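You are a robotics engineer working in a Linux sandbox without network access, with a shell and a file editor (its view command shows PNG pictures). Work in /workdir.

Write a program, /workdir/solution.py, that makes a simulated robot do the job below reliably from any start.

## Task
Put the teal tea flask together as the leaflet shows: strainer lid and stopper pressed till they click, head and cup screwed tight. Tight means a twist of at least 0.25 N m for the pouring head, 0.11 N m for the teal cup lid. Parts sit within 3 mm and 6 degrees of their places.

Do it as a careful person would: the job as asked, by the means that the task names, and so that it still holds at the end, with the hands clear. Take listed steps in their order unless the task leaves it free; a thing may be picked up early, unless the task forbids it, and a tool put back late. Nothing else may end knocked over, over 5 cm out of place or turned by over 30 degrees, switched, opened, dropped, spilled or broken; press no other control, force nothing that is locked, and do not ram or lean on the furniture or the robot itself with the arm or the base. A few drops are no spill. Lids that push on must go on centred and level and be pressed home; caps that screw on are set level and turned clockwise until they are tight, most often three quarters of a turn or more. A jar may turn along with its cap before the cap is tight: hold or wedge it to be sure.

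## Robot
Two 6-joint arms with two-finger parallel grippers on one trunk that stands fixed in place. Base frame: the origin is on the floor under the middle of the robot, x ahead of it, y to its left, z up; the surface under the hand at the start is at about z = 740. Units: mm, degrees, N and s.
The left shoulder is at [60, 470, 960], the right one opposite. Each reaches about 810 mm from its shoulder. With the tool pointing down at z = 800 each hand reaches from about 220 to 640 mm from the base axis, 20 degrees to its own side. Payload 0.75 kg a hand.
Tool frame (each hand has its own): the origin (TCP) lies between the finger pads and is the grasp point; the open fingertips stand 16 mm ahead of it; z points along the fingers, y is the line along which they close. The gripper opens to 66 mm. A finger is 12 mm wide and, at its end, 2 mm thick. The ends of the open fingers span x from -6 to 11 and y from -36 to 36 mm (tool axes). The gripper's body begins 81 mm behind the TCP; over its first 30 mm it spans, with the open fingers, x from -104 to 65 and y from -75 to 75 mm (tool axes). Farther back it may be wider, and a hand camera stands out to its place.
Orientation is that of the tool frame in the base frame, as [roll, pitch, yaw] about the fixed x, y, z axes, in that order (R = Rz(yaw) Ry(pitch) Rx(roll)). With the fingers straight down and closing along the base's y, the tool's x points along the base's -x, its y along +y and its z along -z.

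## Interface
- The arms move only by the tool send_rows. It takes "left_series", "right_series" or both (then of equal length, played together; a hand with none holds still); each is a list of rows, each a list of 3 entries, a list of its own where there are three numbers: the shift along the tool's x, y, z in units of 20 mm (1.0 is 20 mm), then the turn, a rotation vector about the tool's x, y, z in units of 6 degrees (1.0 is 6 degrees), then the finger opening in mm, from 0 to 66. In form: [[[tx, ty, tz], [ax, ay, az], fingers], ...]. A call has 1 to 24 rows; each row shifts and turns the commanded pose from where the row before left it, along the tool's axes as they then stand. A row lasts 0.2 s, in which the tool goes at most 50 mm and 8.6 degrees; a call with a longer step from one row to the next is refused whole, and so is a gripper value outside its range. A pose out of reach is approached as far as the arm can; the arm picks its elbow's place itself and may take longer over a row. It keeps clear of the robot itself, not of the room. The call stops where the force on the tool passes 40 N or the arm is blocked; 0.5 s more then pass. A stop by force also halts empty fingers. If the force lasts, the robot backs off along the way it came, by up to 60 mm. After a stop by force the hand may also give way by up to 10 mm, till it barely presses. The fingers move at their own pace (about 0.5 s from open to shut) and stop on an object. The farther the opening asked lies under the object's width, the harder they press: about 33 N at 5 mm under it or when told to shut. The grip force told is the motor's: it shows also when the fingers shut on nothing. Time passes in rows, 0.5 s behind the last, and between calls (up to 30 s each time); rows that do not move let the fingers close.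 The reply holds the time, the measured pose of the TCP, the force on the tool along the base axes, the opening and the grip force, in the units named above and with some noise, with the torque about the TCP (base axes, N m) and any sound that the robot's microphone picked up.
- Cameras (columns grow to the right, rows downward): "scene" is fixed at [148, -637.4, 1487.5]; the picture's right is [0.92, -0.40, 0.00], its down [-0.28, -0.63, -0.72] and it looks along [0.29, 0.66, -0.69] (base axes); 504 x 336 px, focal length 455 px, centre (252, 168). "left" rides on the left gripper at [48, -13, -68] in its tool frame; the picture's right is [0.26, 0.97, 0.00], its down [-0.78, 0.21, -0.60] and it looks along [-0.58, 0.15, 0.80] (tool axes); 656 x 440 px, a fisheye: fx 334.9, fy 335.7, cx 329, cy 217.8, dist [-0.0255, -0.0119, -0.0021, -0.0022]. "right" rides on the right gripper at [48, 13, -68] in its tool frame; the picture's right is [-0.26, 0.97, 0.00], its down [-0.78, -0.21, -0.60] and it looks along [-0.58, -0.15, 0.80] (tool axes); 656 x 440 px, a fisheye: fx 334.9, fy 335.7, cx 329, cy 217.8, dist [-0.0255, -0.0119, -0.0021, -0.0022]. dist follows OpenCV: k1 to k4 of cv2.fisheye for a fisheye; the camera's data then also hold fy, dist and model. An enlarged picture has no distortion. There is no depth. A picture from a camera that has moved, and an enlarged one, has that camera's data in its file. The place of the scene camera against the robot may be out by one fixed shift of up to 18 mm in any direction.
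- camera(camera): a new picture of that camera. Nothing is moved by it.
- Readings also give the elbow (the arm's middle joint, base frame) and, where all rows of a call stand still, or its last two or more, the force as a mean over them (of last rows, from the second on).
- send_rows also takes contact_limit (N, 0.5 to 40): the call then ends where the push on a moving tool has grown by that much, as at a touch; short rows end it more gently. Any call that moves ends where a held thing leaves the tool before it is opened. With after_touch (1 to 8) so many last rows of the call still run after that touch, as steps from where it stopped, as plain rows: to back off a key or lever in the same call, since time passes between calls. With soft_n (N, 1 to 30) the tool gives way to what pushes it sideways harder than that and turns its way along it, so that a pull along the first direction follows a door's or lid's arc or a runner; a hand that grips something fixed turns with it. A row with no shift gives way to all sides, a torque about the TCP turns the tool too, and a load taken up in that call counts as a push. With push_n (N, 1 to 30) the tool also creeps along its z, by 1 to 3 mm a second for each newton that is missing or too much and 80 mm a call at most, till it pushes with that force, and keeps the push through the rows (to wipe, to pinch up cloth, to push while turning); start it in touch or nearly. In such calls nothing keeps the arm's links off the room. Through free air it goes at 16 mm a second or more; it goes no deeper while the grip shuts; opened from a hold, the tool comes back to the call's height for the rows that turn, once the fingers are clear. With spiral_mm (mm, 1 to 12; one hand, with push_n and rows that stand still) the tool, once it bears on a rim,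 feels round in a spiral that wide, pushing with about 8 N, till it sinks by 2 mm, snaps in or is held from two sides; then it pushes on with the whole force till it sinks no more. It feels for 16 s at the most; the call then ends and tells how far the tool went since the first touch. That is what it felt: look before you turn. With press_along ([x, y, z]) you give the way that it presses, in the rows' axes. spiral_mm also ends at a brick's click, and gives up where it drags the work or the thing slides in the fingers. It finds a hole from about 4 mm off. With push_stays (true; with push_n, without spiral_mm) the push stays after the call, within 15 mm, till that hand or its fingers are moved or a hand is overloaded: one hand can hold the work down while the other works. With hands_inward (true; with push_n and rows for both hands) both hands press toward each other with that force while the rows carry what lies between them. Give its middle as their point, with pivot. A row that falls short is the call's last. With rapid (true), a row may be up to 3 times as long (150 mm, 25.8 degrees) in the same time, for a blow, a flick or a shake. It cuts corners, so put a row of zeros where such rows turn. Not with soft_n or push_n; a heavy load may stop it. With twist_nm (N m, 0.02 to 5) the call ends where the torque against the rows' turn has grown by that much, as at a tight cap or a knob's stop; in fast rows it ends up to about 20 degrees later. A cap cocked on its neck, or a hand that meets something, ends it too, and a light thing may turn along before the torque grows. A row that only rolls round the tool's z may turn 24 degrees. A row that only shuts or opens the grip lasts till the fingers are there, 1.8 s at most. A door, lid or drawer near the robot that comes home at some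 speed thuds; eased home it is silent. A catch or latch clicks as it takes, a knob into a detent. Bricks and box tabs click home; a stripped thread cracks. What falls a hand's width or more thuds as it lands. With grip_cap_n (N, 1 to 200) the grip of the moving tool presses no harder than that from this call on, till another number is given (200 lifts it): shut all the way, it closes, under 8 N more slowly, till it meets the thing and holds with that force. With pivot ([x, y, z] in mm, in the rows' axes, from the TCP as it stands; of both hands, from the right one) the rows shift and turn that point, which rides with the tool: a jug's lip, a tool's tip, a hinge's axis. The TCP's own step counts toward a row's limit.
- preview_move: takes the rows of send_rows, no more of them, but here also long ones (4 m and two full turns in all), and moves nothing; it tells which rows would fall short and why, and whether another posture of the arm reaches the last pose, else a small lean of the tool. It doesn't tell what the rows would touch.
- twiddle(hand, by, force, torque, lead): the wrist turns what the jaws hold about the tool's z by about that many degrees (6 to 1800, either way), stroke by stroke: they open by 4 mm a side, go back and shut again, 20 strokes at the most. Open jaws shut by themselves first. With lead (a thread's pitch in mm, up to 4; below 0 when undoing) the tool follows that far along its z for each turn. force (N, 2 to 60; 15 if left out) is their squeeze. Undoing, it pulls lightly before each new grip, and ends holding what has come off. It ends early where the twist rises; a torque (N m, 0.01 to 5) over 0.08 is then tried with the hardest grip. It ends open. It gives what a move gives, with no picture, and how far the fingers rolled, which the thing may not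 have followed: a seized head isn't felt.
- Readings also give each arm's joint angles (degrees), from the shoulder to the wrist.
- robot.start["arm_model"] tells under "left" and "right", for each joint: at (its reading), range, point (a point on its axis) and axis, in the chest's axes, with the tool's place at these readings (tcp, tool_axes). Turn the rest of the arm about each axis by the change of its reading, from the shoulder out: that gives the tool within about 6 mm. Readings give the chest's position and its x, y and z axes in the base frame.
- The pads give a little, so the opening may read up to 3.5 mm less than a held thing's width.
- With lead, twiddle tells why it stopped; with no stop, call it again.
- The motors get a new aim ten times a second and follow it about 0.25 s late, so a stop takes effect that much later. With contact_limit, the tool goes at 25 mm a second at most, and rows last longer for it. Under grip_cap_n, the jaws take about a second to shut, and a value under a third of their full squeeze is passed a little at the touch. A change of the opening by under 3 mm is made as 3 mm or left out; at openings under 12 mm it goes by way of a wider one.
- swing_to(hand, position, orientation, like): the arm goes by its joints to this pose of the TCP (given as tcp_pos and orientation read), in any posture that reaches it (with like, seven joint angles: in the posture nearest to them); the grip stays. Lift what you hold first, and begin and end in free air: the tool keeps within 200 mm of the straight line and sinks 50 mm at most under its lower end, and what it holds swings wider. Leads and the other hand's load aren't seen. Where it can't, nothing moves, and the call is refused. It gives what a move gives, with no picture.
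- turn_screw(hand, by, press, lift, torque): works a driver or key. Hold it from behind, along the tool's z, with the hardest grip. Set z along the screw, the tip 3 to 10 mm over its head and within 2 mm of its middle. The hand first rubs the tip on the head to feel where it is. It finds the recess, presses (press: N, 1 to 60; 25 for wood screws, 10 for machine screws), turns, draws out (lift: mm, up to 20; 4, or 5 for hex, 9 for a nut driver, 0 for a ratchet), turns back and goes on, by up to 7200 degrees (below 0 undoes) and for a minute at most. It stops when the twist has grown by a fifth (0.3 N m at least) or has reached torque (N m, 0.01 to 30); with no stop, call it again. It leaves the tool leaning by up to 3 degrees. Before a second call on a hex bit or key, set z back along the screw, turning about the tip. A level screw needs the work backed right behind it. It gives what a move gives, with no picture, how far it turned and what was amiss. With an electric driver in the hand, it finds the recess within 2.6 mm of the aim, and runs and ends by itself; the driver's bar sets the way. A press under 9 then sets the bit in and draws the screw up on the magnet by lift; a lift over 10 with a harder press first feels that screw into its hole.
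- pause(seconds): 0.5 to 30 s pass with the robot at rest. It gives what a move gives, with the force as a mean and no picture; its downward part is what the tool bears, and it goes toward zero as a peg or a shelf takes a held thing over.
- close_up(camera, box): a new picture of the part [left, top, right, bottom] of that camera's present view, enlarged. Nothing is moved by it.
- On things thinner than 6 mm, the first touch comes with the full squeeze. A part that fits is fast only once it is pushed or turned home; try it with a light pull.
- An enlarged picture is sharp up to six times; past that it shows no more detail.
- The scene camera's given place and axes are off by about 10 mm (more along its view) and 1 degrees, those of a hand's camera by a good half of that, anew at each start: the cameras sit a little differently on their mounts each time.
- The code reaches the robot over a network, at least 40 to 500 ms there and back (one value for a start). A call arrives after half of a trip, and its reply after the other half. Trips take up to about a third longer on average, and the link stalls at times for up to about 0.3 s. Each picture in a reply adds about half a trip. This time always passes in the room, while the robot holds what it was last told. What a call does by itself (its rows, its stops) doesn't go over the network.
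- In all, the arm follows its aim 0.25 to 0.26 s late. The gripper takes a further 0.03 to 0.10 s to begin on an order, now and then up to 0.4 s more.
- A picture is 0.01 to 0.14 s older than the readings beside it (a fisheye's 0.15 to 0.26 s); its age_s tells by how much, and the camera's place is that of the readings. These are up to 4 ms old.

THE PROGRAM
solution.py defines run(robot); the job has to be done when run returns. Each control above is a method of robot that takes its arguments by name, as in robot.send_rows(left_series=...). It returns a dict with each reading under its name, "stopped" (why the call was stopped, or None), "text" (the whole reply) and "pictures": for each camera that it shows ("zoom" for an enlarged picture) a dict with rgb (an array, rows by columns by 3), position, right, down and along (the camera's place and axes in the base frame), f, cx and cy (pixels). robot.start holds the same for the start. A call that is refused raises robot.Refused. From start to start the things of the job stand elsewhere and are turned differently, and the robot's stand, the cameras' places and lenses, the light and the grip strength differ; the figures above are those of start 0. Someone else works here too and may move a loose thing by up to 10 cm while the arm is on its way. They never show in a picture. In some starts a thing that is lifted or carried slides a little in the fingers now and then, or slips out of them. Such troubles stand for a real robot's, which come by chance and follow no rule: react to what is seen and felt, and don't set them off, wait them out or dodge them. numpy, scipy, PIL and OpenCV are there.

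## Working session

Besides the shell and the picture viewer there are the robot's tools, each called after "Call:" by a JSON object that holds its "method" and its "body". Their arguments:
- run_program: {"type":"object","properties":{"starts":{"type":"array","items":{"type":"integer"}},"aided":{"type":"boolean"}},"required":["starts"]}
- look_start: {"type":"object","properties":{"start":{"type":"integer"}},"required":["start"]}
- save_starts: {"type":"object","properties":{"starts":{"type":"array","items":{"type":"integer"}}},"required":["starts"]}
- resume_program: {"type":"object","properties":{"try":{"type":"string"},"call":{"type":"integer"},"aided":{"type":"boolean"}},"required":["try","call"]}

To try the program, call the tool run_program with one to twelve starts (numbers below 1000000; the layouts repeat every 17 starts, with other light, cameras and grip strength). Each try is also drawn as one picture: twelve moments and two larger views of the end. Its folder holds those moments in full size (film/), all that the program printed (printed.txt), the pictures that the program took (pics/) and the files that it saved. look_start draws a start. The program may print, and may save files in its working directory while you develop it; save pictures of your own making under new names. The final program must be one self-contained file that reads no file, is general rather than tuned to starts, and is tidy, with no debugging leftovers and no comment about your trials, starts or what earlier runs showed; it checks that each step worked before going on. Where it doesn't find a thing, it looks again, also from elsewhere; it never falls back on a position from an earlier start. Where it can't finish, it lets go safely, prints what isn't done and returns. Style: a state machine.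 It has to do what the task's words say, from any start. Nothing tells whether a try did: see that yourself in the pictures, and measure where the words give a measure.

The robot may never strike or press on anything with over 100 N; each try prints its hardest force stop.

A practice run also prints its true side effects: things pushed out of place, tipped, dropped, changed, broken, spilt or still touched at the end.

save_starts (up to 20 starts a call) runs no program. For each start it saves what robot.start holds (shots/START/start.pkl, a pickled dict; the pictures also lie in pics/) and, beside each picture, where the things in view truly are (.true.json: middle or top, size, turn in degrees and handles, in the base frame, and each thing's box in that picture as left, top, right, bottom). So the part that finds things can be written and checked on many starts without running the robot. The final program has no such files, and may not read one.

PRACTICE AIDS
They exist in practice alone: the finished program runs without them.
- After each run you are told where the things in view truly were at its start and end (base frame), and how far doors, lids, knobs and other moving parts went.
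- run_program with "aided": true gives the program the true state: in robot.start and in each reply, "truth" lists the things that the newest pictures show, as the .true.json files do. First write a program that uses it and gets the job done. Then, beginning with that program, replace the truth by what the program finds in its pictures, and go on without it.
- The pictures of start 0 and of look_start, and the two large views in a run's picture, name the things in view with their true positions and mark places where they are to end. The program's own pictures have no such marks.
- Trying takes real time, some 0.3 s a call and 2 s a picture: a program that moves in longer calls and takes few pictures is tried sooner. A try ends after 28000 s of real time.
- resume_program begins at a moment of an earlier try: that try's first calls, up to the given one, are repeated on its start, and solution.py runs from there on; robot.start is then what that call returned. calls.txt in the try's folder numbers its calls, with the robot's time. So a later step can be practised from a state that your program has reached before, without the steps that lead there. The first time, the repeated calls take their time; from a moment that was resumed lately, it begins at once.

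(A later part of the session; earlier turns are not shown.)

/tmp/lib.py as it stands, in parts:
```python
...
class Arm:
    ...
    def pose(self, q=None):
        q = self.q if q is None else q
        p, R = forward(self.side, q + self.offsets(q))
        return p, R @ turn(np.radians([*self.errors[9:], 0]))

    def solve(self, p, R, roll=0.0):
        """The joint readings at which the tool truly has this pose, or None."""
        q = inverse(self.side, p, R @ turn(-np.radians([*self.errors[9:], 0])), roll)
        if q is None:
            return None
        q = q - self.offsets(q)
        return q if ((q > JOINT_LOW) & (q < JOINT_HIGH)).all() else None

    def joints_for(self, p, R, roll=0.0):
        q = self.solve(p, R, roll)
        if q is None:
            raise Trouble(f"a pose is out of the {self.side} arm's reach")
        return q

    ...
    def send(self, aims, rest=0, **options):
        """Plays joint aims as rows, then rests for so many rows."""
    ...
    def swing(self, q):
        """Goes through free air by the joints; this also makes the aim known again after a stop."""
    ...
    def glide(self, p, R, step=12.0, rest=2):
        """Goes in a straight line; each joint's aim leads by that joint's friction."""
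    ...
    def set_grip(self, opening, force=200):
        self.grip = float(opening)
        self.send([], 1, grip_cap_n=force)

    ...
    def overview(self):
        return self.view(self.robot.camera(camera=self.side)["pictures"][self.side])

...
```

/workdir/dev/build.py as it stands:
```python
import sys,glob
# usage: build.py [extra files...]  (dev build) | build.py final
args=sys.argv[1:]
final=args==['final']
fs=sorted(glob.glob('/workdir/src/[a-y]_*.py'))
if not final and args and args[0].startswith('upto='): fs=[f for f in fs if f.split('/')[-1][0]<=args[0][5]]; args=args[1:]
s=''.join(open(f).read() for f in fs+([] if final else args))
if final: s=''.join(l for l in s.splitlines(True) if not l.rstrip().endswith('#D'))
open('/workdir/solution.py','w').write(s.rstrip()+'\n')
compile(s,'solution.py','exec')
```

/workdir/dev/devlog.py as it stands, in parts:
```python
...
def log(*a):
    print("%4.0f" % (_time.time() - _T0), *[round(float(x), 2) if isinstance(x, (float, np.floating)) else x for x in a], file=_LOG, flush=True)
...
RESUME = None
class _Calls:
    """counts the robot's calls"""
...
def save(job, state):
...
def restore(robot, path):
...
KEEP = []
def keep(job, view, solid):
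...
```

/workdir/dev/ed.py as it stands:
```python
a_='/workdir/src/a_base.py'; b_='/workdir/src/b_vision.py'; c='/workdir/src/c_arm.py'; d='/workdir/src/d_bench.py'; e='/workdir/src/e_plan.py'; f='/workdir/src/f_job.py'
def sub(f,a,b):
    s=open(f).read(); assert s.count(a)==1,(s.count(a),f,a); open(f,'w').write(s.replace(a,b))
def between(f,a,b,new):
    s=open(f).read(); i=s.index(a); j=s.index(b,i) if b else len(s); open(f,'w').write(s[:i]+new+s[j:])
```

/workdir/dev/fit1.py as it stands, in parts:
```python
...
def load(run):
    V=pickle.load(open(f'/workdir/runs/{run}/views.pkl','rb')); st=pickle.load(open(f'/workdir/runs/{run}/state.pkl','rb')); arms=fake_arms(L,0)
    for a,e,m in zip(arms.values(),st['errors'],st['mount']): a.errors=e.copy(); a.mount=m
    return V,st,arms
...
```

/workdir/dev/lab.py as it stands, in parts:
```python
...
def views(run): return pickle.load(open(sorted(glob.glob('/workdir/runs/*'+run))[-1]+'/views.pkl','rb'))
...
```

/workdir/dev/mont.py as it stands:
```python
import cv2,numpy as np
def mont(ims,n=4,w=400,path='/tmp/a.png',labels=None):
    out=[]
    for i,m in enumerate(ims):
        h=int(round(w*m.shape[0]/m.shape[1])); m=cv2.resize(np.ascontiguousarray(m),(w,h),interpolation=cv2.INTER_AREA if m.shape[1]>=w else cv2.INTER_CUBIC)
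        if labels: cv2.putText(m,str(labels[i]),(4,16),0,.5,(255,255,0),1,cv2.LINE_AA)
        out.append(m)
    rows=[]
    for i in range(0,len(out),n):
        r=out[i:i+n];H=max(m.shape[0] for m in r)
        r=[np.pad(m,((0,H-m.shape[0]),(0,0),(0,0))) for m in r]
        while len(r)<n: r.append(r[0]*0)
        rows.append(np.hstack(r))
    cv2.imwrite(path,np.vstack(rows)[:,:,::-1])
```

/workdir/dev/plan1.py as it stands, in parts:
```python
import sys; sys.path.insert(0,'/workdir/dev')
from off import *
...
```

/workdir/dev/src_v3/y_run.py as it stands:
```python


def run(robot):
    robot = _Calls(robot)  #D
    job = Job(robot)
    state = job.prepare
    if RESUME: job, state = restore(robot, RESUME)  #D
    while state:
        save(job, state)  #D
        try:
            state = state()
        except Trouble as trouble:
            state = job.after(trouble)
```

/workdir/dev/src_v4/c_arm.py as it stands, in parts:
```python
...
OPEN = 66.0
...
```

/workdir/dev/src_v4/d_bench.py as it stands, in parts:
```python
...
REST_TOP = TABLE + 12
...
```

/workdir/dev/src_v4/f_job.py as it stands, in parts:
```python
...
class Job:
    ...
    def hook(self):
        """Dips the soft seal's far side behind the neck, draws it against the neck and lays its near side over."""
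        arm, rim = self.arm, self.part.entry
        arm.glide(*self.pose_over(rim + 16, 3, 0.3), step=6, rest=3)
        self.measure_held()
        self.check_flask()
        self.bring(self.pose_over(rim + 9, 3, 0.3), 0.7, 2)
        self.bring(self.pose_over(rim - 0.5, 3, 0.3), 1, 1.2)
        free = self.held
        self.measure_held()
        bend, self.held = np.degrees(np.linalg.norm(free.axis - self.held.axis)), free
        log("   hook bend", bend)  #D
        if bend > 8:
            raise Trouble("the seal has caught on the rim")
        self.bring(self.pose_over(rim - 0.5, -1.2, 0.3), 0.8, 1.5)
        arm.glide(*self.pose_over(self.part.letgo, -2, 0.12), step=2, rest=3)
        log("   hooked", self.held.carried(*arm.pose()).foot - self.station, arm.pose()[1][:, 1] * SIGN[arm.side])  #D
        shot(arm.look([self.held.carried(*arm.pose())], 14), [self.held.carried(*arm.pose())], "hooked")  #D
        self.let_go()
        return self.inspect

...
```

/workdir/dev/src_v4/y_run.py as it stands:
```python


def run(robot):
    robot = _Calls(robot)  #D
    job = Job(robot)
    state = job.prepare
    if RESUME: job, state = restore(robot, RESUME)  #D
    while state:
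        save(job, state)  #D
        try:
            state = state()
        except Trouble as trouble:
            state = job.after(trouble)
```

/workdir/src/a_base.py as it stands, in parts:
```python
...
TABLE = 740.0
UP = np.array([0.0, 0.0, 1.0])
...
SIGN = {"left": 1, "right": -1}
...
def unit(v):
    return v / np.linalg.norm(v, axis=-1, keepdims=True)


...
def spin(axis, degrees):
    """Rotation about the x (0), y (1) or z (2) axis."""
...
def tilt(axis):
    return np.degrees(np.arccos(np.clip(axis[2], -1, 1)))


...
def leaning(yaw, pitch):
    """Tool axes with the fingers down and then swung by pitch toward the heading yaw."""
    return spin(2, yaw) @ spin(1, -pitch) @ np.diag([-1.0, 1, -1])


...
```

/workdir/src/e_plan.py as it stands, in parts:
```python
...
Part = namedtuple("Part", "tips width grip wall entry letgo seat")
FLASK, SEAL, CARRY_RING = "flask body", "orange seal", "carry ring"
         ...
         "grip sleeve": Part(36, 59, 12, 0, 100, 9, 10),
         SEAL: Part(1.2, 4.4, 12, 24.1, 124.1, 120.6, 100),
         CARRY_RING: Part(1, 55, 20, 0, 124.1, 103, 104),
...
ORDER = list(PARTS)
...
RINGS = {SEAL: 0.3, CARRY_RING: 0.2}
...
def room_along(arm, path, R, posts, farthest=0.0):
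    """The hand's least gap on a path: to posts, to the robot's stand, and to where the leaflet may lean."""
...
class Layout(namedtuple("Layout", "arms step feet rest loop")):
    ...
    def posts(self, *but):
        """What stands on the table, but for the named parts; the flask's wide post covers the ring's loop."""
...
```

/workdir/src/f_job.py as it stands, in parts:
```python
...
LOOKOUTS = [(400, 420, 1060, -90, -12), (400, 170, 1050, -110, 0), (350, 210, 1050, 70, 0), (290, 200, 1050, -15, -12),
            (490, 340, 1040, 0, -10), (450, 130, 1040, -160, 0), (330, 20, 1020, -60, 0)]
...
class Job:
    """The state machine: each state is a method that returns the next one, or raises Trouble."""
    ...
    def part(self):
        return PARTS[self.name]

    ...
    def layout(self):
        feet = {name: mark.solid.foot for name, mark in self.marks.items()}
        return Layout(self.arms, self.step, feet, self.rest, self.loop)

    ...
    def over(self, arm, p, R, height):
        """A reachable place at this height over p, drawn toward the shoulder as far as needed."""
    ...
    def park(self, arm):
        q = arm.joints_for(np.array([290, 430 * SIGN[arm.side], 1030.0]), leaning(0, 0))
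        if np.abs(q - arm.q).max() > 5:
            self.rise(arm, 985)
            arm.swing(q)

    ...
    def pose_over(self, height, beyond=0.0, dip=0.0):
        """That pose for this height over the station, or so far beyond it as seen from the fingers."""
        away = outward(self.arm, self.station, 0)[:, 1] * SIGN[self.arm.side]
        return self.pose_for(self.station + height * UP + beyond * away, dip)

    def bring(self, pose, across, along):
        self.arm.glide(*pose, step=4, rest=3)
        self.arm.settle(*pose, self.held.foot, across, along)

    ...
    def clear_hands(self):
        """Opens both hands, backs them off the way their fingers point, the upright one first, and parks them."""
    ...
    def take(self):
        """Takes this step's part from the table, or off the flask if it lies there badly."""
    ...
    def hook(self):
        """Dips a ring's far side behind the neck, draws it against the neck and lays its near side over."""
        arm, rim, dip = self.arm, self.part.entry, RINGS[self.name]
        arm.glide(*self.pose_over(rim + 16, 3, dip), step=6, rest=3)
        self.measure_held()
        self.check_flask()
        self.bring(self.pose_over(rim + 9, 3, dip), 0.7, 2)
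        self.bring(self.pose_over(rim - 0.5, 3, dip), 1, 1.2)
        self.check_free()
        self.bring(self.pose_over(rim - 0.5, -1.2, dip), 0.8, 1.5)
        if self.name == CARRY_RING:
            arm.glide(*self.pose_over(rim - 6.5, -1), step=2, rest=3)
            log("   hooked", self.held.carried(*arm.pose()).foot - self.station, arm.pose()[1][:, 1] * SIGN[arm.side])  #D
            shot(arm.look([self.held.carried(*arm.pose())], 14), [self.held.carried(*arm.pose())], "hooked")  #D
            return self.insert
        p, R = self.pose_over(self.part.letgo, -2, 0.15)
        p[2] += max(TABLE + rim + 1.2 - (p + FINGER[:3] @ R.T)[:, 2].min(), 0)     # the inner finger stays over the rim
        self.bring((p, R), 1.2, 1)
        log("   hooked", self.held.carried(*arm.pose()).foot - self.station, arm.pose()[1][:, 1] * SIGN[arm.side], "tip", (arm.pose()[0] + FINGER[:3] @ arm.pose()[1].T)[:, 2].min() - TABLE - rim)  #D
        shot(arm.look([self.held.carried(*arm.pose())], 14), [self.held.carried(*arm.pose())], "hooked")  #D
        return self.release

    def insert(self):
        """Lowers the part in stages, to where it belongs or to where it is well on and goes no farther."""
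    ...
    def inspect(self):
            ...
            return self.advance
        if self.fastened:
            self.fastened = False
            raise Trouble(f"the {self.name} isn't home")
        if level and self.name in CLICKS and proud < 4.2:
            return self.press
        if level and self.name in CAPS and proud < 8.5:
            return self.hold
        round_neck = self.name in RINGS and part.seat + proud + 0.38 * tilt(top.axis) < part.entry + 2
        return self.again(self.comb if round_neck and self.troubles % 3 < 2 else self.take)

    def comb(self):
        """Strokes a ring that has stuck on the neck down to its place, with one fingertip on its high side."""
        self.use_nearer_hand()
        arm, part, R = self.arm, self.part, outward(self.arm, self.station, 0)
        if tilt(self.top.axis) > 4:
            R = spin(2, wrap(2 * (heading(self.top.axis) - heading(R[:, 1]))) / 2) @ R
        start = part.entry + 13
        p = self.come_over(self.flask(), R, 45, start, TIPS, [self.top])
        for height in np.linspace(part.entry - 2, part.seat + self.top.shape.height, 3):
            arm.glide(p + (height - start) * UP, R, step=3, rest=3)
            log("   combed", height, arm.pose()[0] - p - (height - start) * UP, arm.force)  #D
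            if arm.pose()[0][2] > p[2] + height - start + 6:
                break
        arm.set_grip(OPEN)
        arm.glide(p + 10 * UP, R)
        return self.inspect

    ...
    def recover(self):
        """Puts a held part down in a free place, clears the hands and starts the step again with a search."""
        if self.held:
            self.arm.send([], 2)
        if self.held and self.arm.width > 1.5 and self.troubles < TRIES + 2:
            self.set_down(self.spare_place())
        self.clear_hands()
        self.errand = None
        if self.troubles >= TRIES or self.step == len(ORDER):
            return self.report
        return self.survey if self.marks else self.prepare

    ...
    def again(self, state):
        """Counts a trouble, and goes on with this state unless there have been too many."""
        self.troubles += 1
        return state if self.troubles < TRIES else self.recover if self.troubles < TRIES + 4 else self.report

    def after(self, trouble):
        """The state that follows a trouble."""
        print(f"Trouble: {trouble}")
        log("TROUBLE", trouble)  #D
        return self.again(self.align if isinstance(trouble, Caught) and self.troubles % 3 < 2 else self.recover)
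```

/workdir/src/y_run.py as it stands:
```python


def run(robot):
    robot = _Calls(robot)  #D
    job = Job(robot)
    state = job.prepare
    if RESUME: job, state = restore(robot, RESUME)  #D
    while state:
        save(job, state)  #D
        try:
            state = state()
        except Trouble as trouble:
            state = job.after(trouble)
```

```bash
cd /workdir && cat > /tmp/e3.py <<'E'
import sys; sys.path.insert(0,'/workdir/dev')
from ed import *
sub(e,'SEAL: Part(1.2, 4.4, 12, 24.1, 124.1, 120.6, 100)','SEAL: Part(2.1, 4.4, 12, 24.1, 124.1, 120.2, 100)')
sub(f,"self.pose_over(self.part.letgo, -2, 0.15)","self.pose_over(self.part.letgo, -2, 0.12)")
sub(f,"TABLE + rim + 1.2 - (p","TABLE + rim + 0.2 - (p")
sub(f,"self.bring((p, R), 1.2, 1)","self.bring((p, R), 1.2, 0.7)")
between(f,"        round_neck = self.name in RINGS","    def comb(self):",'''        round_neck = self.name in RINGS and part.seat + proud + 0.38 * tilt(top.axis) < part.entry + 2
        if round_neck and self.name == SEAL:
            return self.advance     # the carry ring takes it down
        return self.again(self.comb if round_neck and self.troubles % 3 < 2 else self.take)

''')
sub(f,"Strokes a ring that has stuck on the neck down to its place","Strokes the carry ring down to its place if it has stuck")
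sub(f,'''        if self.held:
            self.arm.send([], 2)
''','''        if self.held:
            self.arm.send([], 12)
''')
sub('/workdir/src/y_run.py',"    if RESUME: job, state = restore(robot, RESUME)  #D\n","    if RESUME: job, state = restore(robot, which_state(robot))  #D\n    if HACK: state = HACK(job, state) or state  #D\n")
open('/workdir/dev/devlog.py','a').write('''
HACK = None
def which_state(robot):
    """RESUME = list of 'run:call'; picks the one whose time matches"""
    best = []
    for r in RESUME:
        run, n = r.split(":"); d = "/workdir/runs/" + run
        t = [float(l.split()[1]) for l in open(d + "/calls.txt") if l.split()[0] == n][0]
        best.append((abs(t - robot.start.get("t", t)), d + "/st%04d.pkl" % int(n)))
    log("resume", min(best), robot.start.get("t")); WHICH[:] = [min(best)[1]]
    return min(best)[1]
WHICH = []
''')
E
python3 /tmp/e3.py; grep -h -- "-- call" runs/028_start36/log.txt | sed -n 14,22p;  grep -h -- "-- call" runs/028_start50/log.txt | sed -n 14,22p; sed -n 130,147p runs/028_start36/calls.txt
```

```text
 481 -- call 98 take
 505 -- call 109 align
 522 -- call 116 hook
 552 -- call 126 release
 556 -- call 128 inspect
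 574 -- call 133 comb
 602 -- call 146 inspect
 620 -- call 152 recover
 632 -- call 156 survey
 474 -- call 95 take
 498 -- call 106 align
 519 -- call 113 hook
 552 -- call 125 release
 557 -- call 127 inspect
 574 -- call 132 comb
 604 -- call 145 inspect
 623 -- call 151 recover
 635 -- call 155 survey
130 241.7 s swing_to
131 243.1 s send_rows
132 244.3 s send_rows
133 244.5 s close_up
134 255.9 s send_rows
135 257.5 s send_rows
136 258.6 s swing_to
137 260.1 s send_rows
138 261.2 s send_rows
139 261.5 s close_up
140 263.0 s send_rows
141 264.7 s send_rows
142 266.6 s send_rows
143 269.4 s send_rows
144 271.9 s send_rows
145 273.0 s send_rows
146 274.9 s send_rows
147 275.8 s send_rows
```

```bash
cd /workdir && cat > /tmp/x.py <<'E'
RESUME=['028_start36:133','028_start50:132','028_start36:146','028_start50:145']
def HACK(job,state):
    adv=Job.advance
    def advance(self):
        s=adv(self)
        return None if self.step>3 else s
    Job.advance=advance
    return job.advance
E
python3 dev/build.py dev/devlog.py /tmp/x.py
```

```text
(no output)
```

Call:
{"method": "resume_program", "body": {"try": "028_start36", "call": 133}}

```text
start 36: the program crashed; ended at 245 s after 0 calls; force stops 0; side effects: none; picture: runs/029_start36/film.png
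truly, at the start (base frame, mm): teal flask body middle [510.0, 61.0, 802.0], turned -147.0 degrees; grip sleeve middle [322.0, 182.0, 765.0], turned 143.0 degrees; orange seal middle [438.0, 259.0, 754.0], turned -117.0 degrees; carry ring middle [483.0, 348.0, 755.0], turned 63.0 degrees; leaf basket middle [322.0, 11.0, 770.0], turned 3.0 degrees; strainer lid middle [540.0, 177.0, 750.0], turned -4.0 degrees; pouring head middle [458.0, -31.0, 764.0], turned 18.0 degrees; red stopper middle [365.0, -222.0, 749.0], turned 147.0 degrees; teal cup lid middle [531.0, -253.0, 765.0], turned -44.0 degrees; ring rest middle [463.0, 308.0, 746.0], turned -117.0 degrees
truly, at the end (base frame, mm): teal flask body middle [330.0, 97.0, 802.0], turned -158.0 degrees; grip sleeve middle [329.0, 97.0, 775.0], turned 149.0 degrees; orange seal middle [330.0, 98.0, 858.0], turned -133.0 degrees; carry ring middle [485.0, 352.0, 755.0], turned 62.0 degrees; leaf basket middle [322.0, 11.0, 770.0], turned 3.0 degrees; strainer lid middle [540.0, 177.0, 750.0], turned -4.0 degrees; pouring head middle [458.0, -31.0, 764.0], turned 18.0 degrees; red stopper middle [365.0, -222.0, 749.0], turned 147.0 degrees; teal cup lid middle [531.0, -253.0, 765.0], turned -44.0 degrees; ring rest middle [465.0, 314.0, 746.0], turned -118.0 degrees
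Traceback (most recent call last):
  File "solution.py", line 1581, in run
    job = Job(robot)
  File "solution.py", line 995, in __init__
    self.arms = [Arm(robot, side) for side in SIGN]
                 ~~~^^^^^^^^^^^^^
  File "solution.py", line 469, in __init__
    self.lens = robot.start["pictures"][side]
                ~~~~~~~~~~~~~~~~~~~~~~~^^^^^^
KeyError: 'left'
```

Call:
{"method": "resume_program", "body": {"try": "028_start50", "call": 132}}

```text
start 50: the program crashed; ended at 267 s after 0 calls; force stops 0; side effects: none; picture: runs/030_start50/film.png
truly, at the start (base frame, mm): teal flask body middle [519.0, -43.0, 802.0], turned 46.0 degrees; grip sleeve middle [561.0, 106.0, 765.0], turned 14.0 degrees; orange seal middle [387.0, 126.0, 754.0], turned -98.0 degrees; carry ring middle [401.0, 225.0, 755.0], turned 82.0 degrees; leaf basket middle [333.0, -93.0, 770.0], turned -116.0 degrees; strainer lid middle [531.0, 198.0, 750.0], turned 35.0 degrees; pouring head middle [382.0, -180.0, 764.0], turned -92.0 degrees; red stopper middle [406.0, -88.0, 749.0], turned 75.0 degrees; teal cup lid middle [586.0, -194.0, 765.0], turned 7.0 degrees; ring rest middle [395.0, 181.0, 746.0], turned -98.0 degrees
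truly, at the end (base frame, mm): teal flask body middle [278.0, 22.0, 802.0], turned 73.0 degrees; grip sleeve middle [277.0, 22.0, 775.0], turned -40.0 degrees; orange seal middle [279.0, 23.0, 859.0], turned -167.0 degrees; carry ring middle [401.0, 231.0, 755.0], turned 83.0 degrees; leaf basket middle [333.0, -93.0, 770.0], turned -116.0 degrees; strainer lid middle [531.0, 198.0, 750.0], turned 35.0 degrees; pouring head middle [382.0, -180.0, 764.0], turned -92.0 degrees; red stopper middle [406.0, -88.0, 749.0], turned 75.0 degrees; teal cup lid middle [586.0, -194.0, 765.0], turned 7.0 degrees; ring rest middle [395.0, 187.0, 746.0], turned -97.0 degrees
Traceback (most recent call last):
  File "solution.py", line 1581, in run
    job = Job(robot)
  File "solution.py", line 995, in __init__
    self.arms = [Arm(robot, side) for side in SIGN]
                 ~~~^^^^^^^^^^^^^
  File "solution.py", line 469, in __init__
    self.lens = robot.start["pictures"][side]
                ~~~~~~~~~~~~~~~~~~~~~~~^^^^^^
KeyError: 'left'
```

Call:
{"method": "resume_program", "body": {"try": "028_start36", "call": 146}}

```text
start 36: the program crashed; ended at 275 s after 0 calls; force stops 0; side effects: none; picture: runs/031_start36/film.png
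truly, at the start (base frame, mm): teal flask body middle [510.0, 61.0, 802.0], turned -147.0 degrees; grip sleeve middle [322.0, 182.0, 765.0], turned 143.0 degrees; orange seal middle [438.0, 259.0, 754.0], turned -117.0 degrees; carry ring middle [483.0, 348.0, 755.0], turned 63.0 degrees; leaf basket middle [322.0, 11.0, 770.0], turned 3.0 degrees; strainer lid middle [540.0, 177.0, 750.0], turned -4.0 degrees; pouring head middle [458.0, -31.0, 764.0], turned 18.0 degrees; red stopper middle [365.0, -222.0, 749.0], turned 147.0 degrees; teal cup lid middle [531.0, -253.0, 765.0], turned -44.0 degrees; ring rest middle [463.0, 308.0, 746.0], turned -117.0 degrees
truly, at the end (base frame, mm): teal flask body middle [330.0, 97.0, 802.0], turned -159.0 degrees; grip sleeve middle [330.0, 97.0, 775.0], turned 149.0 degrees; orange seal middle [330.0, 97.0, 857.0], turned -134.0 degrees; carry ring middle [485.0, 352.0, 755.0], turned 62.0 degrees; leaf basket middle [322.0, 11.0, 770.0], turned 3.0 degrees; strainer lid middle [540.0, 177.0, 750.0], turned -4.0 degrees; pouring head middle [458.0, -31.0, 764.0], turned 18.0 degrees; red stopper middle [365.0, -222.0, 749.0], turned 147.0 degrees; teal cup lid middle [531.0, -253.0, 765.0], turned -44.0 degrees; ring rest middle [465.0, 314.0, 746.0], turned -118.0 degrees; leaflet middle [752.0, 56.0, 873.0], turned -80.0 degrees
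Traceback (most recent call last):
  File "solution.py", line 1581, in run
    job = Job(robot)
  File "solution.py", line 995, in __init__
    self.arms = [Arm(robot, side) for side in SIGN]
                 ~~~^^^^^^^^^^^^^
  File "solution.py", line 469, in __init__
    self.lens = robot.start["pictures"][side]
                ~~~~~~~~~~~~~~~~~~~~~~~^^^^^^
KeyError: 'left'
```

```bash
cd /workdir; ls runs | tail -3; for d in runs/029* runs/030* runs/031*; do echo $d; grep -v "settle\|pic " $d/log.txt | cut -c1-150 | sed -n '/hook$/,$p' | head -30; done
```

```text
029_start36
030_start50
031_start36
runs/029_start36
runs/030_start50
runs/031_start36
```

```bash
cd /workdir && cat > src/y_run.py <<'E'


def run(robot):
    robot = _Calls(robot)  #D
    if RESUME: return dev_run(*restore(robot, which_state(robot)))  #D
    job = Job(robot)
    state = job.prepare
    return dev_run(job, state)  #D
    while state:
        try:
            state = state()
        except Trouble as trouble:
            state = job.after(trouble)
E
cat >> dev/devlog.py <<'E'
def dev_run(job, state):
    if HACK: state = HACK(job, state) or state
    while state:
        save(job, state)
        try:
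            state = state()
        except Trouble as trouble:
            state = job.after(trouble)
E
python3 dev/build.py dev/devlog.py /tmp/x.py
```

```text
(no output)
```

Call:
{"method": "resume_program", "body": {"try": "028_start36", "call": 133}}

```text
start 36: the program ran to its end; ended at 306 s after 42 calls; force stops 0; side effects: none; picture: runs/032_start36/film.png
truly, at the start (base frame, mm): teal flask body middle [510.0, 61.0, 802.0], turned -147.0 degrees; grip sleeve middle [322.0, 182.0, 765.0], turned 143.0 degrees; orange seal middle [438.0, 259.0, 754.0], turned -117.0 degrees; carry ring middle [483.0, 348.0, 755.0], turned 63.0 degrees; leaf basket middle [322.0, 11.0, 770.0], turned 3.0 degrees; strainer lid middle [540.0, 177.0, 750.0], turned -4.0 degrees; pouring head middle [458.0, -31.0, 764.0], turned 18.0 degrees; red stopper middle [365.0, -222.0, 749.0], turned 147.0 degrees; teal cup lid middle [531.0, -253.0, 765.0], turned -44.0 degrees; ring rest middle [463.0, 308.0, 746.0], turned -117.0 degrees
truly, at the end (base frame, mm): teal flask body middle [330.0, 97.0, 802.0], turned -159.0 degrees; grip sleeve middle [329.0, 97.0, 775.0], turned 149.0 degrees; orange seal middle [330.0, 97.0, 842.0], turned -133.0 degrees; carry ring middle [343.0, 92.0, 847.0], turned -27.0 degrees; leaf basket middle [322.0, 11.0, 770.0], turned 3.0 degrees; strainer lid middle [540.0, 177.0, 750.0], turned -4.0 degrees; pouring head middle [458.0, -31.0, 764.0], turned 18.0 degrees; red stopper middle [365.0, -222.0, 749.0], turned 147.0 degrees; teal cup lid middle [531.0, -253.0, 765.0], turned -44.0 degrees; ring rest middle [465.0, 314.0, 746.0], turned -118.0 degrees
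```

Call:
{"method": "resume_program", "body": {"try": "028_start50", "call": 132}}

```text
start 50: the program ran to its end; ended at 419 s after 87 calls; force stops 0; side effects: none; picture: runs/033_start50/film.png
truly, at the start (base frame, mm): teal flask body middle [519.0, -43.0, 802.0], turned 46.0 degrees; grip sleeve middle [561.0, 106.0, 765.0], turned 14.0 degrees; orange seal middle [387.0, 126.0, 754.0], turned -98.0 degrees; carry ring middle [401.0, 225.0, 755.0], turned 82.0 degrees; leaf basket middle [333.0, -93.0, 770.0], turned -116.0 degrees; strainer lid middle [531.0, 198.0, 750.0], turned 35.0 degrees; pouring head middle [382.0, -180.0, 764.0], turned -92.0 degrees; red stopper middle [406.0, -88.0, 749.0], turned 75.0 degrees; teal cup lid middle [586.0, -194.0, 765.0], turned 7.0 degrees; ring rest middle [395.0, 181.0, 746.0], turned -98.0 degrees
truly, at the end (base frame, mm): teal flask body middle [278.0, 22.0, 802.0], turned 72.0 degrees; grip sleeve middle [277.0, 22.0, 775.0], turned -40.0 degrees; orange seal middle [278.0, 22.0, 842.0], turned -167.0 degrees; carry ring middle [273.0, 36.0, 847.0], turned 109.0 degrees; leaf basket middle [333.0, -93.0, 770.0], turned -116.0 degrees; strainer lid middle [531.0, 198.0, 750.0], turned 35.0 degrees; pouring head middle [382.0, -180.0, 764.0], turned -92.0 degrees; red stopper middle [406.0, -88.0, 749.0], turned 75.0 degrees; teal cup lid middle [586.0, -194.0, 765.0], turned 7.0 degrees; ring rest middle [395.0, 187.0, 746.0], turned -97.0 degrees
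Trouble: the left arm was stopped in row 6 (left hand): the held thing left the tool; the commanded pose is now the measured one
```

Call:
{"method": "resume_program", "body": {"try": "028_start36", "call": 146}}

```text
start 36: the program ran to its end; ended at 336 s after 41 calls; force stops 0; side effects: none; picture: runs/034_start36/film.png
truly, at the start (base frame, mm): teal flask body middle [510.0, 61.0, 802.0], turned -147.0 degrees; grip sleeve middle [322.0, 182.0, 765.0], turned 143.0 degrees; orange seal middle [438.0, 259.0, 754.0], turned -117.0 degrees; carry ring middle [483.0, 348.0, 755.0], turned 63.0 degrees; leaf basket middle [322.0, 11.0, 770.0], turned 3.0 degrees; strainer lid middle [540.0, 177.0, 750.0], turned -4.0 degrees; pouring head middle [458.0, -31.0, 764.0], turned 18.0 degrees; red stopper middle [365.0, -222.0, 749.0], turned 147.0 degrees; teal cup lid middle [531.0, -253.0, 765.0], turned -44.0 degrees; ring rest middle [463.0, 308.0, 746.0], turned -117.0 degrees
truly, at the end (base frame, mm): teal flask body middle [330.0, 97.0, 802.0], turned -159.0 degrees; grip sleeve middle [329.0, 97.0, 775.0], turned 149.0 degrees; orange seal middle [329.0, 97.0, 842.0], turned -136.0 degrees; carry ring middle [342.0, 90.0, 847.0], turned -30.0 degrees; leaf basket middle [322.0, 11.0, 770.0], turned 3.0 degrees; strainer lid middle [540.0, 177.0, 750.0], turned -4.0 degrees; pouring head middle [458.0, -31.0, 764.0], turned 18.0 degrees; red stopper middle [365.0, -222.0, 749.0], turned 147.0 degrees; teal cup lid middle [531.0, -253.0, 765.0], turned -44.0 degrees; ring rest middle [465.0, 314.0, 746.0], turned -118.0 degrees
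```

```bash
cd /workdir; for d in runs/032* runs/033* runs/034*; do echo $d; grep -v "settle\|pic " $d/log.txt | cut -c1-150 | sed -n '/hook$/,$p' | head -30; done
```

```text
runs/032_start36
  38 -- call 152 hook
  42    held 0.87 [ 3.77  0.   17.75] [-0.03 -0.   -1.  ] 53.6 moved [-0.75  0.98 -0.04]
  43    check 0.73 [-0.03  0.52  0.38] 491
  55    held 0.88 [ 3.77  0.02 17.83] [-0.03 -0.   -1.  ] 53.6 moved [-0.5   0.85 -0.45]
  55    swung 0.15
  69    hooked [  0.15   0.23 116.12] [ 0.81  0.58 -0.  ]
  71 -- call 164 insert
  74    lowered 114.1 [ 0.59 -0.23  1.58] [-0.09  0.2  -0.46] 53.6
  75    held 0.87 [ 3.72  0.03 17.9 ] [-0.03 -0.   -1.  ] 53.6 moved [-0.67  0.63 -0.47]
  75    swung 0.24
  79    lowered 103.0 [0.65 0.42 1.55] [-1.2   1.21  2.38] 53.6
  79 -- call 167 release
  83 -- call 169 inspect
  91    inspect [327.45 102.15 739.85] 0.84 [ 0.46  0.5  -0.24] tilt 0.23 0.81 False
  91 -- call 175 advance
  91 == ['leaf basket']
runs/033_start50
 151 -- call 196 hook
 155    held 0.92 [ 3.18  0.13 17.22] [-0. -0. -1.] 53.6 moved [-0.63  0.63 -0.06]
 157    check 0.64 [ 0.2   0.41 -0.03] 475
 170    held 0.90 [ 3.17  0.13 17.24] [-0. -0. -1.] 53.6 moved [-0.9   0.54 -0.4 ]
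 170    swung 0.04
 180    hooked [ -0.15  -0.18 115.57] [ 0.9   0.43 -0.  ]
 181 -- call 208 insert
 184    lowered 114.1 [-0.03 -0.23  1.36] [-2.55  4.64 -0.03] 53.6
 186    held 0.93 [ 3.17  0.14 17.22] [ 0. -0. -1.] 53.6 moved [-0.83  0.66 -0.41]
 186    swung 0.16
 190    lowered 103.0 [ 0.36 -0.14  1.45] [-0.4   0.69  3.87] 53.6
 190 -- call 211 release
 195 -- call 213 inspect
 203    inspect [276.27  21.1  739.26] 0.81 [-0.15 -0.15 -0.12] tilt 0.54 0.88 False
 203 -- call 219 advance
 203 == ['leaf basket']
runs/034_start36
  37 -- call 165 hook
  41    held 0.88 [ 4.07  0.17 18.32] [-0.07 -0.   -1.  ] 53.9 moved [-0.65  1.07 -0.04]
  43    check 0.72 [0.02 0.13 0.28] 502
  54    held 0.88 [ 4.08  0.15 18.37] [-0.07 -0.   -1.  ] 53.9 moved [-0.56  0.78 -0.25]
  54    swung 0.1
  68    hooked [  0.2   -0.41 116.82] [ 0.81  0.58 -0.  ]
  69 -- call 176 insert
  72    lowered 114.1 [ 0.48 -0.9   1.79] [-1.85  1.84 -1.36] 53.9
  76    held 0.89 [ 3.86  0.16 18.38] [-0. -0. -1.] 53.9 moved [-0.53  0.78 -0.13]
  76    swung 3.96
  86    lowered 103.0 [ 0.04 -0.81  1.78] [-4.29  6.09 -0.21] 53.9
  86 -- call 179 release
  89 -- call 181 inspect
  96    inspect [327.75 102.15 739.91] 0.86 [-0.21 -0.02 -0.26] tilt 0.23 0.82 False
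  96 -- call 187 advance
  96 == ['leaf basket']
```

```bash
cd /workdir
cat > dev/expL.py <<'E'
import random
def HACK(job,state):
    rnd=random.Random(int(abs(job.robot.start["left_tcp_pos"][0])*10+job.robot.start["right_tcp_pos"][1]*100))
    def plan(self):
        seal, ring = (self.marks[name].solid.foot for name in RINGS)
        self.loop = unit((ring - seal) * [1, 1, 0])
        self.rest = [[*(seal + self.loop * along)[:2], 21, REST_TOP + 6] for along in range(-15, 135, 20)]
        self.station=np.array([300,0,TABLE])
        names=ORDER[1:]; rnd.shuffle(names)
        for i,name in enumerate(names+[FLASK]):
            self.errand=name
            try:
                self.take(); arm=self.arm; p,R=arm.pose()
                if i%2 and name not in RINGS:
                    ang=rnd.choice([45,60,75]); done=False
                    for k in range(30):
                        yaw=rnd.uniform(0,360); R2=spin(2,yaw)@spin(1,ang)@spin(2,-yaw)@R
                        if arm.solve(p+20*UP,R2) is not None and room_along(arm,[p+20*UP],R2,self.layout().posts(name))>10:
                            arm.swing(arm.joints_for(p+20*UP,R2)); done=True; break
                    log("DROP",name,"tilted",ang,done); arm.set_grip(min(arm.width+10,OPEN))
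                else:
                    h=rnd.choice([0,0,50,100]); v=np.array([rnd.uniform(-30,30),rnd.uniform(-30,30),h])*(h>0)
                    if h: arm.glide(self.over(arm,p+v,R,0),R,step=25,rest=0)
                    p,R=arm.pose(); arm.grip=min(arm.width+4,OPEN); log("DROP",name,"straight",h)
                    arm.glide(self.over(arm,p+30*UP,R,0),R)
                self.held=None
            except Trouble as t: log("T",t)
            try: self.held=None; self.clear_hands()
            except Trouble as t: log("T",t)
        KEEP.clear()
        for arm in self.arms:
            sign = SIGN[arm.side]; arm.set_grip(OPEN)
            for x, y, z, yaw, pitch in LOOKOUTS:
                arm.swing(arm.joints_for(np.array([x, y * sign, z], float), leaning(yaw * sign, pitch)))
                arm.send([], 2); keep(self, arm.overview(), None)
            self.park(arm)
        self.errand=None
        import pickle; pickle.dump(self.robot.camera(camera="scene").get("truth"),open("truth.pkl","wb"))
        save(self,self.survey)
    Job.plan=plan
E
python3 dev/build.py dev/devlog.py dev/expL.py
```

```text
(no output)
```

Call:
{"method": "run_program", "body": {"starts": [0,3,5,8,12,15], "aided": true}}

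```text
start 0: the program ran to its end; ended at 484 s after 246 calls; force stops 0; side effects: tf body is still touched; picture: runs/035_start0/film.png
truly, at the start (base frame, mm): teal flask body middle [337.0, 57.0, 802.0], turned -6.0 degrees; grip sleeve middle [463.0, 205.0, 765.0], turned 173.0 degrees; orange seal middle [350.0, 140.0, 754.0], turned -88.0 degrees; carry ring middle [347.0, 240.0, 755.0], turned 92.0 degrees; leaf basket middle [549.0, -13.0, 770.0], turned 101.0 degrees; strainer lid middle [515.0, 114.0, 750.0], turned -171.0 degrees; pouring head middle [443.0, -157.0, 764.0], turned 158.0 degrees; red stopper middle [493.0, -246.0, 749.0], turned -60.0 degrees; teal cup lid middle [417.0, -57.0, 765.0], turned 156.0 degrees; ring rest middle [348.0, 195.0, 746.0], turned -88.0 degrees
truly, at the end (base frame, mm):

start 3: the program ran to its end; ended at 392 s after 233 calls; force stops 0; side effects: none; picture: runs/035_start3/film.png
truly, at the start (base frame, mm): teal flask body middle [503.0, -98.0, 802.0], turned 137.0 degrees; grip sleeve middle [306.0, 143.0, 765.0], turned 79.0 degrees; orange seal middle [505.0, 257.0, 754.0], turned -72.0 degrees; carry ring middle [474.0, 352.0, 755.0], turned 108.0 degrees; leaf basket middle [378.0, -97.0, 770.0], turned 15.0 degrees; strainer lid middle [424.0, 143.0, 750.0], turned 48.0 degrees; pouring head middle [470.0, 34.0, 764.0], turned 165.0 degrees; red stopper middle [382.0, -12.0, 749.0], turned 107.0 degrees; teal cup lid middle [405.0, -174.0, 765.0], turned -23.0 degrees; ring rest middle [488.0, 310.0, 746.0], turned -72.0 degrees; leaflet middle [737.0, 8.0, 873.0], turned -86.0 degrees
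truly, at the end (base frame, mm): teal flask body middle [501.0, -99.0, 802.0], turned 137.0 degrees; grip sleeve middle [208.0, 87.0, 769.0], turned -11.0 degrees; orange seal middle [516.0, 237.0, 752.0], turned -69.0 degrees; carry ring middle [468.0, 341.0, 755.0], turned 107.0 degrees; leaf basket middle [368.0, -119.0, 770.0], turned 16.0 degrees; strainer lid middle [536.0, 200.0, 751.0], turned 117.0 degrees; pouring head middle [388.0, 52.0, 764.0], turned -20.0 degrees; red stopper middle [385.0, 53.0, 757.0], turned -92.0 degrees; teal cup lid middle [449.0, -370.0, 769.0], turned 180.0 degrees; ring rest middle [488.0, 310.0, 746.0], turned -72.0 degrees

start 5: the program ran to its end; ended at 359 s after 227 calls; force stops 0; side effects: none; picture: runs/035_start5/film.png
truly, at the start (base frame, mm): teal flask body middle [528.0, -294.0, 802.0], turned 85.0 degrees; grip sleeve middle [431.0, -78.0, 765.0], turned 158.0 degrees; orange seal middle [339.0, 118.0, 754.0], turned -81.0 degrees; carry ring middle [323.0, 217.0, 755.0], turned 99.0 degrees; leaf basket middle [566.0, -179.0, 770.0], turned -111.0 degrees; strainer lid middle [591.0, 164.0, 750.0], turned -112.0 degrees; pouring head middle [443.0, 76.0, 764.0], turned 31.0 degrees; red stopper middle [446.0, -270.0, 749.0], turned -58.0 degrees; teal cup lid middle [313.0, -236.0, 765.0], turned 22.0 degrees; ring rest middle [330.0, 173.0, 746.0], turned -81.0 degrees
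truly, at the end (base frame, mm):

start 8: the program ran to its end; ended at 395 s after 227 calls; force stops 0; side effects: none; picture: runs/035_start8/film.png
truly, at the start (base frame, mm): teal flask body middle [389.0, 59.0, 802.0], turned 66.0 degrees; grip sleeve middle [567.0, 7.0, 765.0], turned 174.0 degrees; orange seal middle [482.0, 155.0, 754.0], turned -62.0 degrees; carry ring middle [435.0, 243.0, 755.0], turned 118.0 degrees; leaf basket middle [542.0, -93.0, 770.0], turned 130.0 degrees; strainer lid middle [484.0, 10.0, 750.0], turned -62.0 degrees; pouring head middle [371.0, -206.0, 764.0], turned -165.0 degrees; red stopper middle [549.0, -381.0, 749.0], turned 58.0 degrees; teal cup lid middle [481.0, -185.0, 765.0], turned 129.0 degrees; ring rest middle [456.0, 203.0, 746.0], turned -62.0 degrees
truly, at the end (base frame, mm): teal flask body middle [300.0, 192.0, 767.0], turned 31.0 degrees; grip sleeve middle [542.0, 70.0, 770.0], turned -156.0 degrees; orange seal middle [481.0, 155.0, 754.0], turned -59.0 degrees; carry ring middle [435.0, 244.0, 755.0], turned 118.0 degrees; leaf basket middle [590.0, -98.0, 759.0], turned 88.0 degrees; strainer lid middle [468.0, -27.0, 752.0], turned 6.0 degrees; pouring head middle [393.0, -212.0, 764.0], turned -166.0 degrees; red stopper middle [562.0, -430.0, 749.0], turned -47.0 degrees; teal cup lid middle [554.0, -207.0, 765.0], turned 129.0 degrees; ring rest middle [456.0, 203.0, 746.0], turned -62.0 degrees

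start 12: the program ran to its end; ended at 437 s after 252 calls; force stops 0; side effects: none; picture: runs/035_start12/film.png
truly, at the start (base frame, mm): teal flask body middle [353.0, 187.0, 802.0], turned 28.0 degrees; grip sleeve middle [617.0, 410.0, 765.0], turned 173.0 degrees; orange seal middle [506.0, 253.0, 754.0], turned -55.0 degrees; carry ring middle [449.0, 335.0, 755.0], turned 125.0 degrees; leaf basket middle [452.0, 173.0, 770.0], turned 179.0 degrees; strainer lid middle [345.0, 408.0, 750.0], turned -65.0 degrees; pouring head middle [474.0, 70.0, 764.0], turned 152.0 degrees; red stopper middle [551.0, 79.0, 749.0], turned -177.0 degrees; teal cup lid middle [503.0, -55.0, 765.0], turned 151.0 degrees; ring rest middle [474.0, 298.0, 746.0], turned -55.0 degrees
truly, at the end (base frame, mm): teal flask body middle [238.0, 285.0, 767.0], turned 93.0 degrees; grip sleeve middle [713.0, 407.0, 765.0], turned 172.0 degrees; orange seal middle [522.0, 267.0, 754.0], turned -3.0 degrees; carry ring middle [452.0, 334.0, 755.0], turned 123.0 degrees; leaf basket middle [613.0, 128.0, 759.0], turned 161.0 degrees; strainer lid middle [354.0, 430.0, 750.0], turned -60.0 degrees; pouring head middle [411.0, 213.0, 764.0], turned -84.0 degrees; red stopper middle [551.0, 85.0, 749.0], turned -178.0 degrees; teal cup lid middle [452.0, -70.0, 769.0], turned 105.0 degrees; ring rest middle [475.0, 299.0, 746.0], turned -55.0 degrees

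start 15: the program ran to its end; ended at 409 s after 244 calls; force stops 0; side effects: none; picture: runs/035_start15/film.png
truly, at the start (base frame, mm): teal flask body middle [586.0, 243.0, 802.0], turned -124.0 degrees; grip sleeve middle [528.0, 370.0, 765.0], turned -32.0 degrees; orange seal middle [426.0, 259.0, 754.0], turned -83.0 degrees; carry ring middle [414.0, 358.0, 755.0], turned 97.0 degrees; leaf basket middle [423.0, 49.0, 770.0], turned -106.0 degrees; strainer lid middle [510.0, -110.0, 750.0], turned 51.0 degrees; pouring head middle [562.0, 48.0, 764.0], turned -49.0 degrees; red stopper middle [395.0, -28.0, 749.0], turned 38.0 degrees; teal cup lid middle [384.0, -192.0, 765.0], turned 48.0 degrees; ring rest middle [420.0, 314.0, 746.0], turned -83.0 degrees; leaflet middle [755.0, -48.0, 873.0], turned -101.0 degrees
truly, at the end (base frame, mm): teal flask body middle [489.0, 77.0, 767.0], turned -86.0 degrees; grip sleeve middle [523.0, 371.0, 765.0], turned -32.0 degrees; orange seal middle [415.0, 260.0, 754.0], turned -86.0 degrees; carry ring middle [411.0, 346.0, 755.0], turned 94.0 degrees; leaf basket middle [604.0, -178.0, 759.0], turned 150.0 degrees; strainer lid middle [381.0, -61.0, 750.0], turned 71.0 degrees; pouring head middle [564.0, 30.0, 764.0], turned -50.0 degrees; red stopper middle [358.0, 0.0, 749.0], turned 64.0 degrees; teal cup lid middle [354.0, -199.0, 765.0], turned 48.0 degrees; ring rest middle [411.0, 315.0, 746.0], turned -90.0 degrees
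```

```bash
cd /workdir; for d in runs/035*; do echo $d $(grep -h "DROP\| T " $d/log.txt | cut -c6-50 | sed 's/DROP //' | tr '\n' ';'); done; cat > /tmp/v.py <<'E'
import sys; sys.path.insert(0,'/workdir/dev')
from lab import *
ims=[]
for r in (0,3,5,8,12,15):
    V=views('035_start%d'%r)
    for i in (1,8): ims.append(cv2.imdecode(V[i]['pic']['rgb'],1))
mont(ims,3,560)
print(pickle.load(open('/workdir/runs/035_start8/truth.pkl','rb'))[:2])
E
python3 /tmp/v.py
```

```text
runs/035_start0 grip sleeve straight 0;T a part isn't where it was last seen;red stopper straight 0;T the left arm refused a move: it found no wa;carry ring straight 0;orange seal straight 50;pouring head straight 0;T the right arm refused a move: it found no w;flask body straight 100;
runs/035_start12 cup lid straight 0;leaf basket tilted 60 True;T the left arm was stopped in row 6 (left han;grip sleeve tilted 45 True;pouring head straight 100;T the left arm refused a move: it found no wa;orange seal straight 100;strainer lid tilted 75 True;flask body straight 100;
runs/035_start15 grip sleeve straight 0;red stopper tilted 60 True;pouring head straight 100;strainer lid tilted 45 True;cup lid straight 100;T the left arm refused a move: it found no wa;orange seal straight 0;carry ring straight 100;flask body straight 0;
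runs/035_start3 leaf basket straight 50;orange seal straight 100;cup lid straight 100;grip sleeve tilted 45 True;pouring head straight 50;strainer lid tilted 45 True;carry ring straight 100;T the right arm refused a move: it found no w;flask body straight 0;
runs/035_start5 leaf basket straight 50;T the left arm refused a move: it found no wa;orange seal straight 0;T the right arm refused a move: it found no w;grip sleeve straight 0;carry ring straight 0;cup lid straight 50;pouring head tilted 75 True;flask body straight 0;
runs/035_start8 carry ring straight 0;T a part isn't where it was last seen;leaf basket straight 0;T the left arm refused a move: it found no wa;strainer lid straight 0;red stopper tilted 60 True;pouring head straight 50;orange seal straight 0;flask body straight 50;
[{'name': 'teal flask body', 'centre': [300.0, 192.0, 767.0], 'size': [58.0, 58.0, 124.0], 'yaw': 31.0, 'tilt': 92, 'foot_top_z': [725.0, 810.0]}, {'name': 'grip sleeve', 'centre': [542.0, 70.0, 770.0], 'size': [59.0, 59.0, 50.0], 'yaw': -156.0, 'tilt': 90, 'foot_top_z': [730.0, 809.0]}]
```

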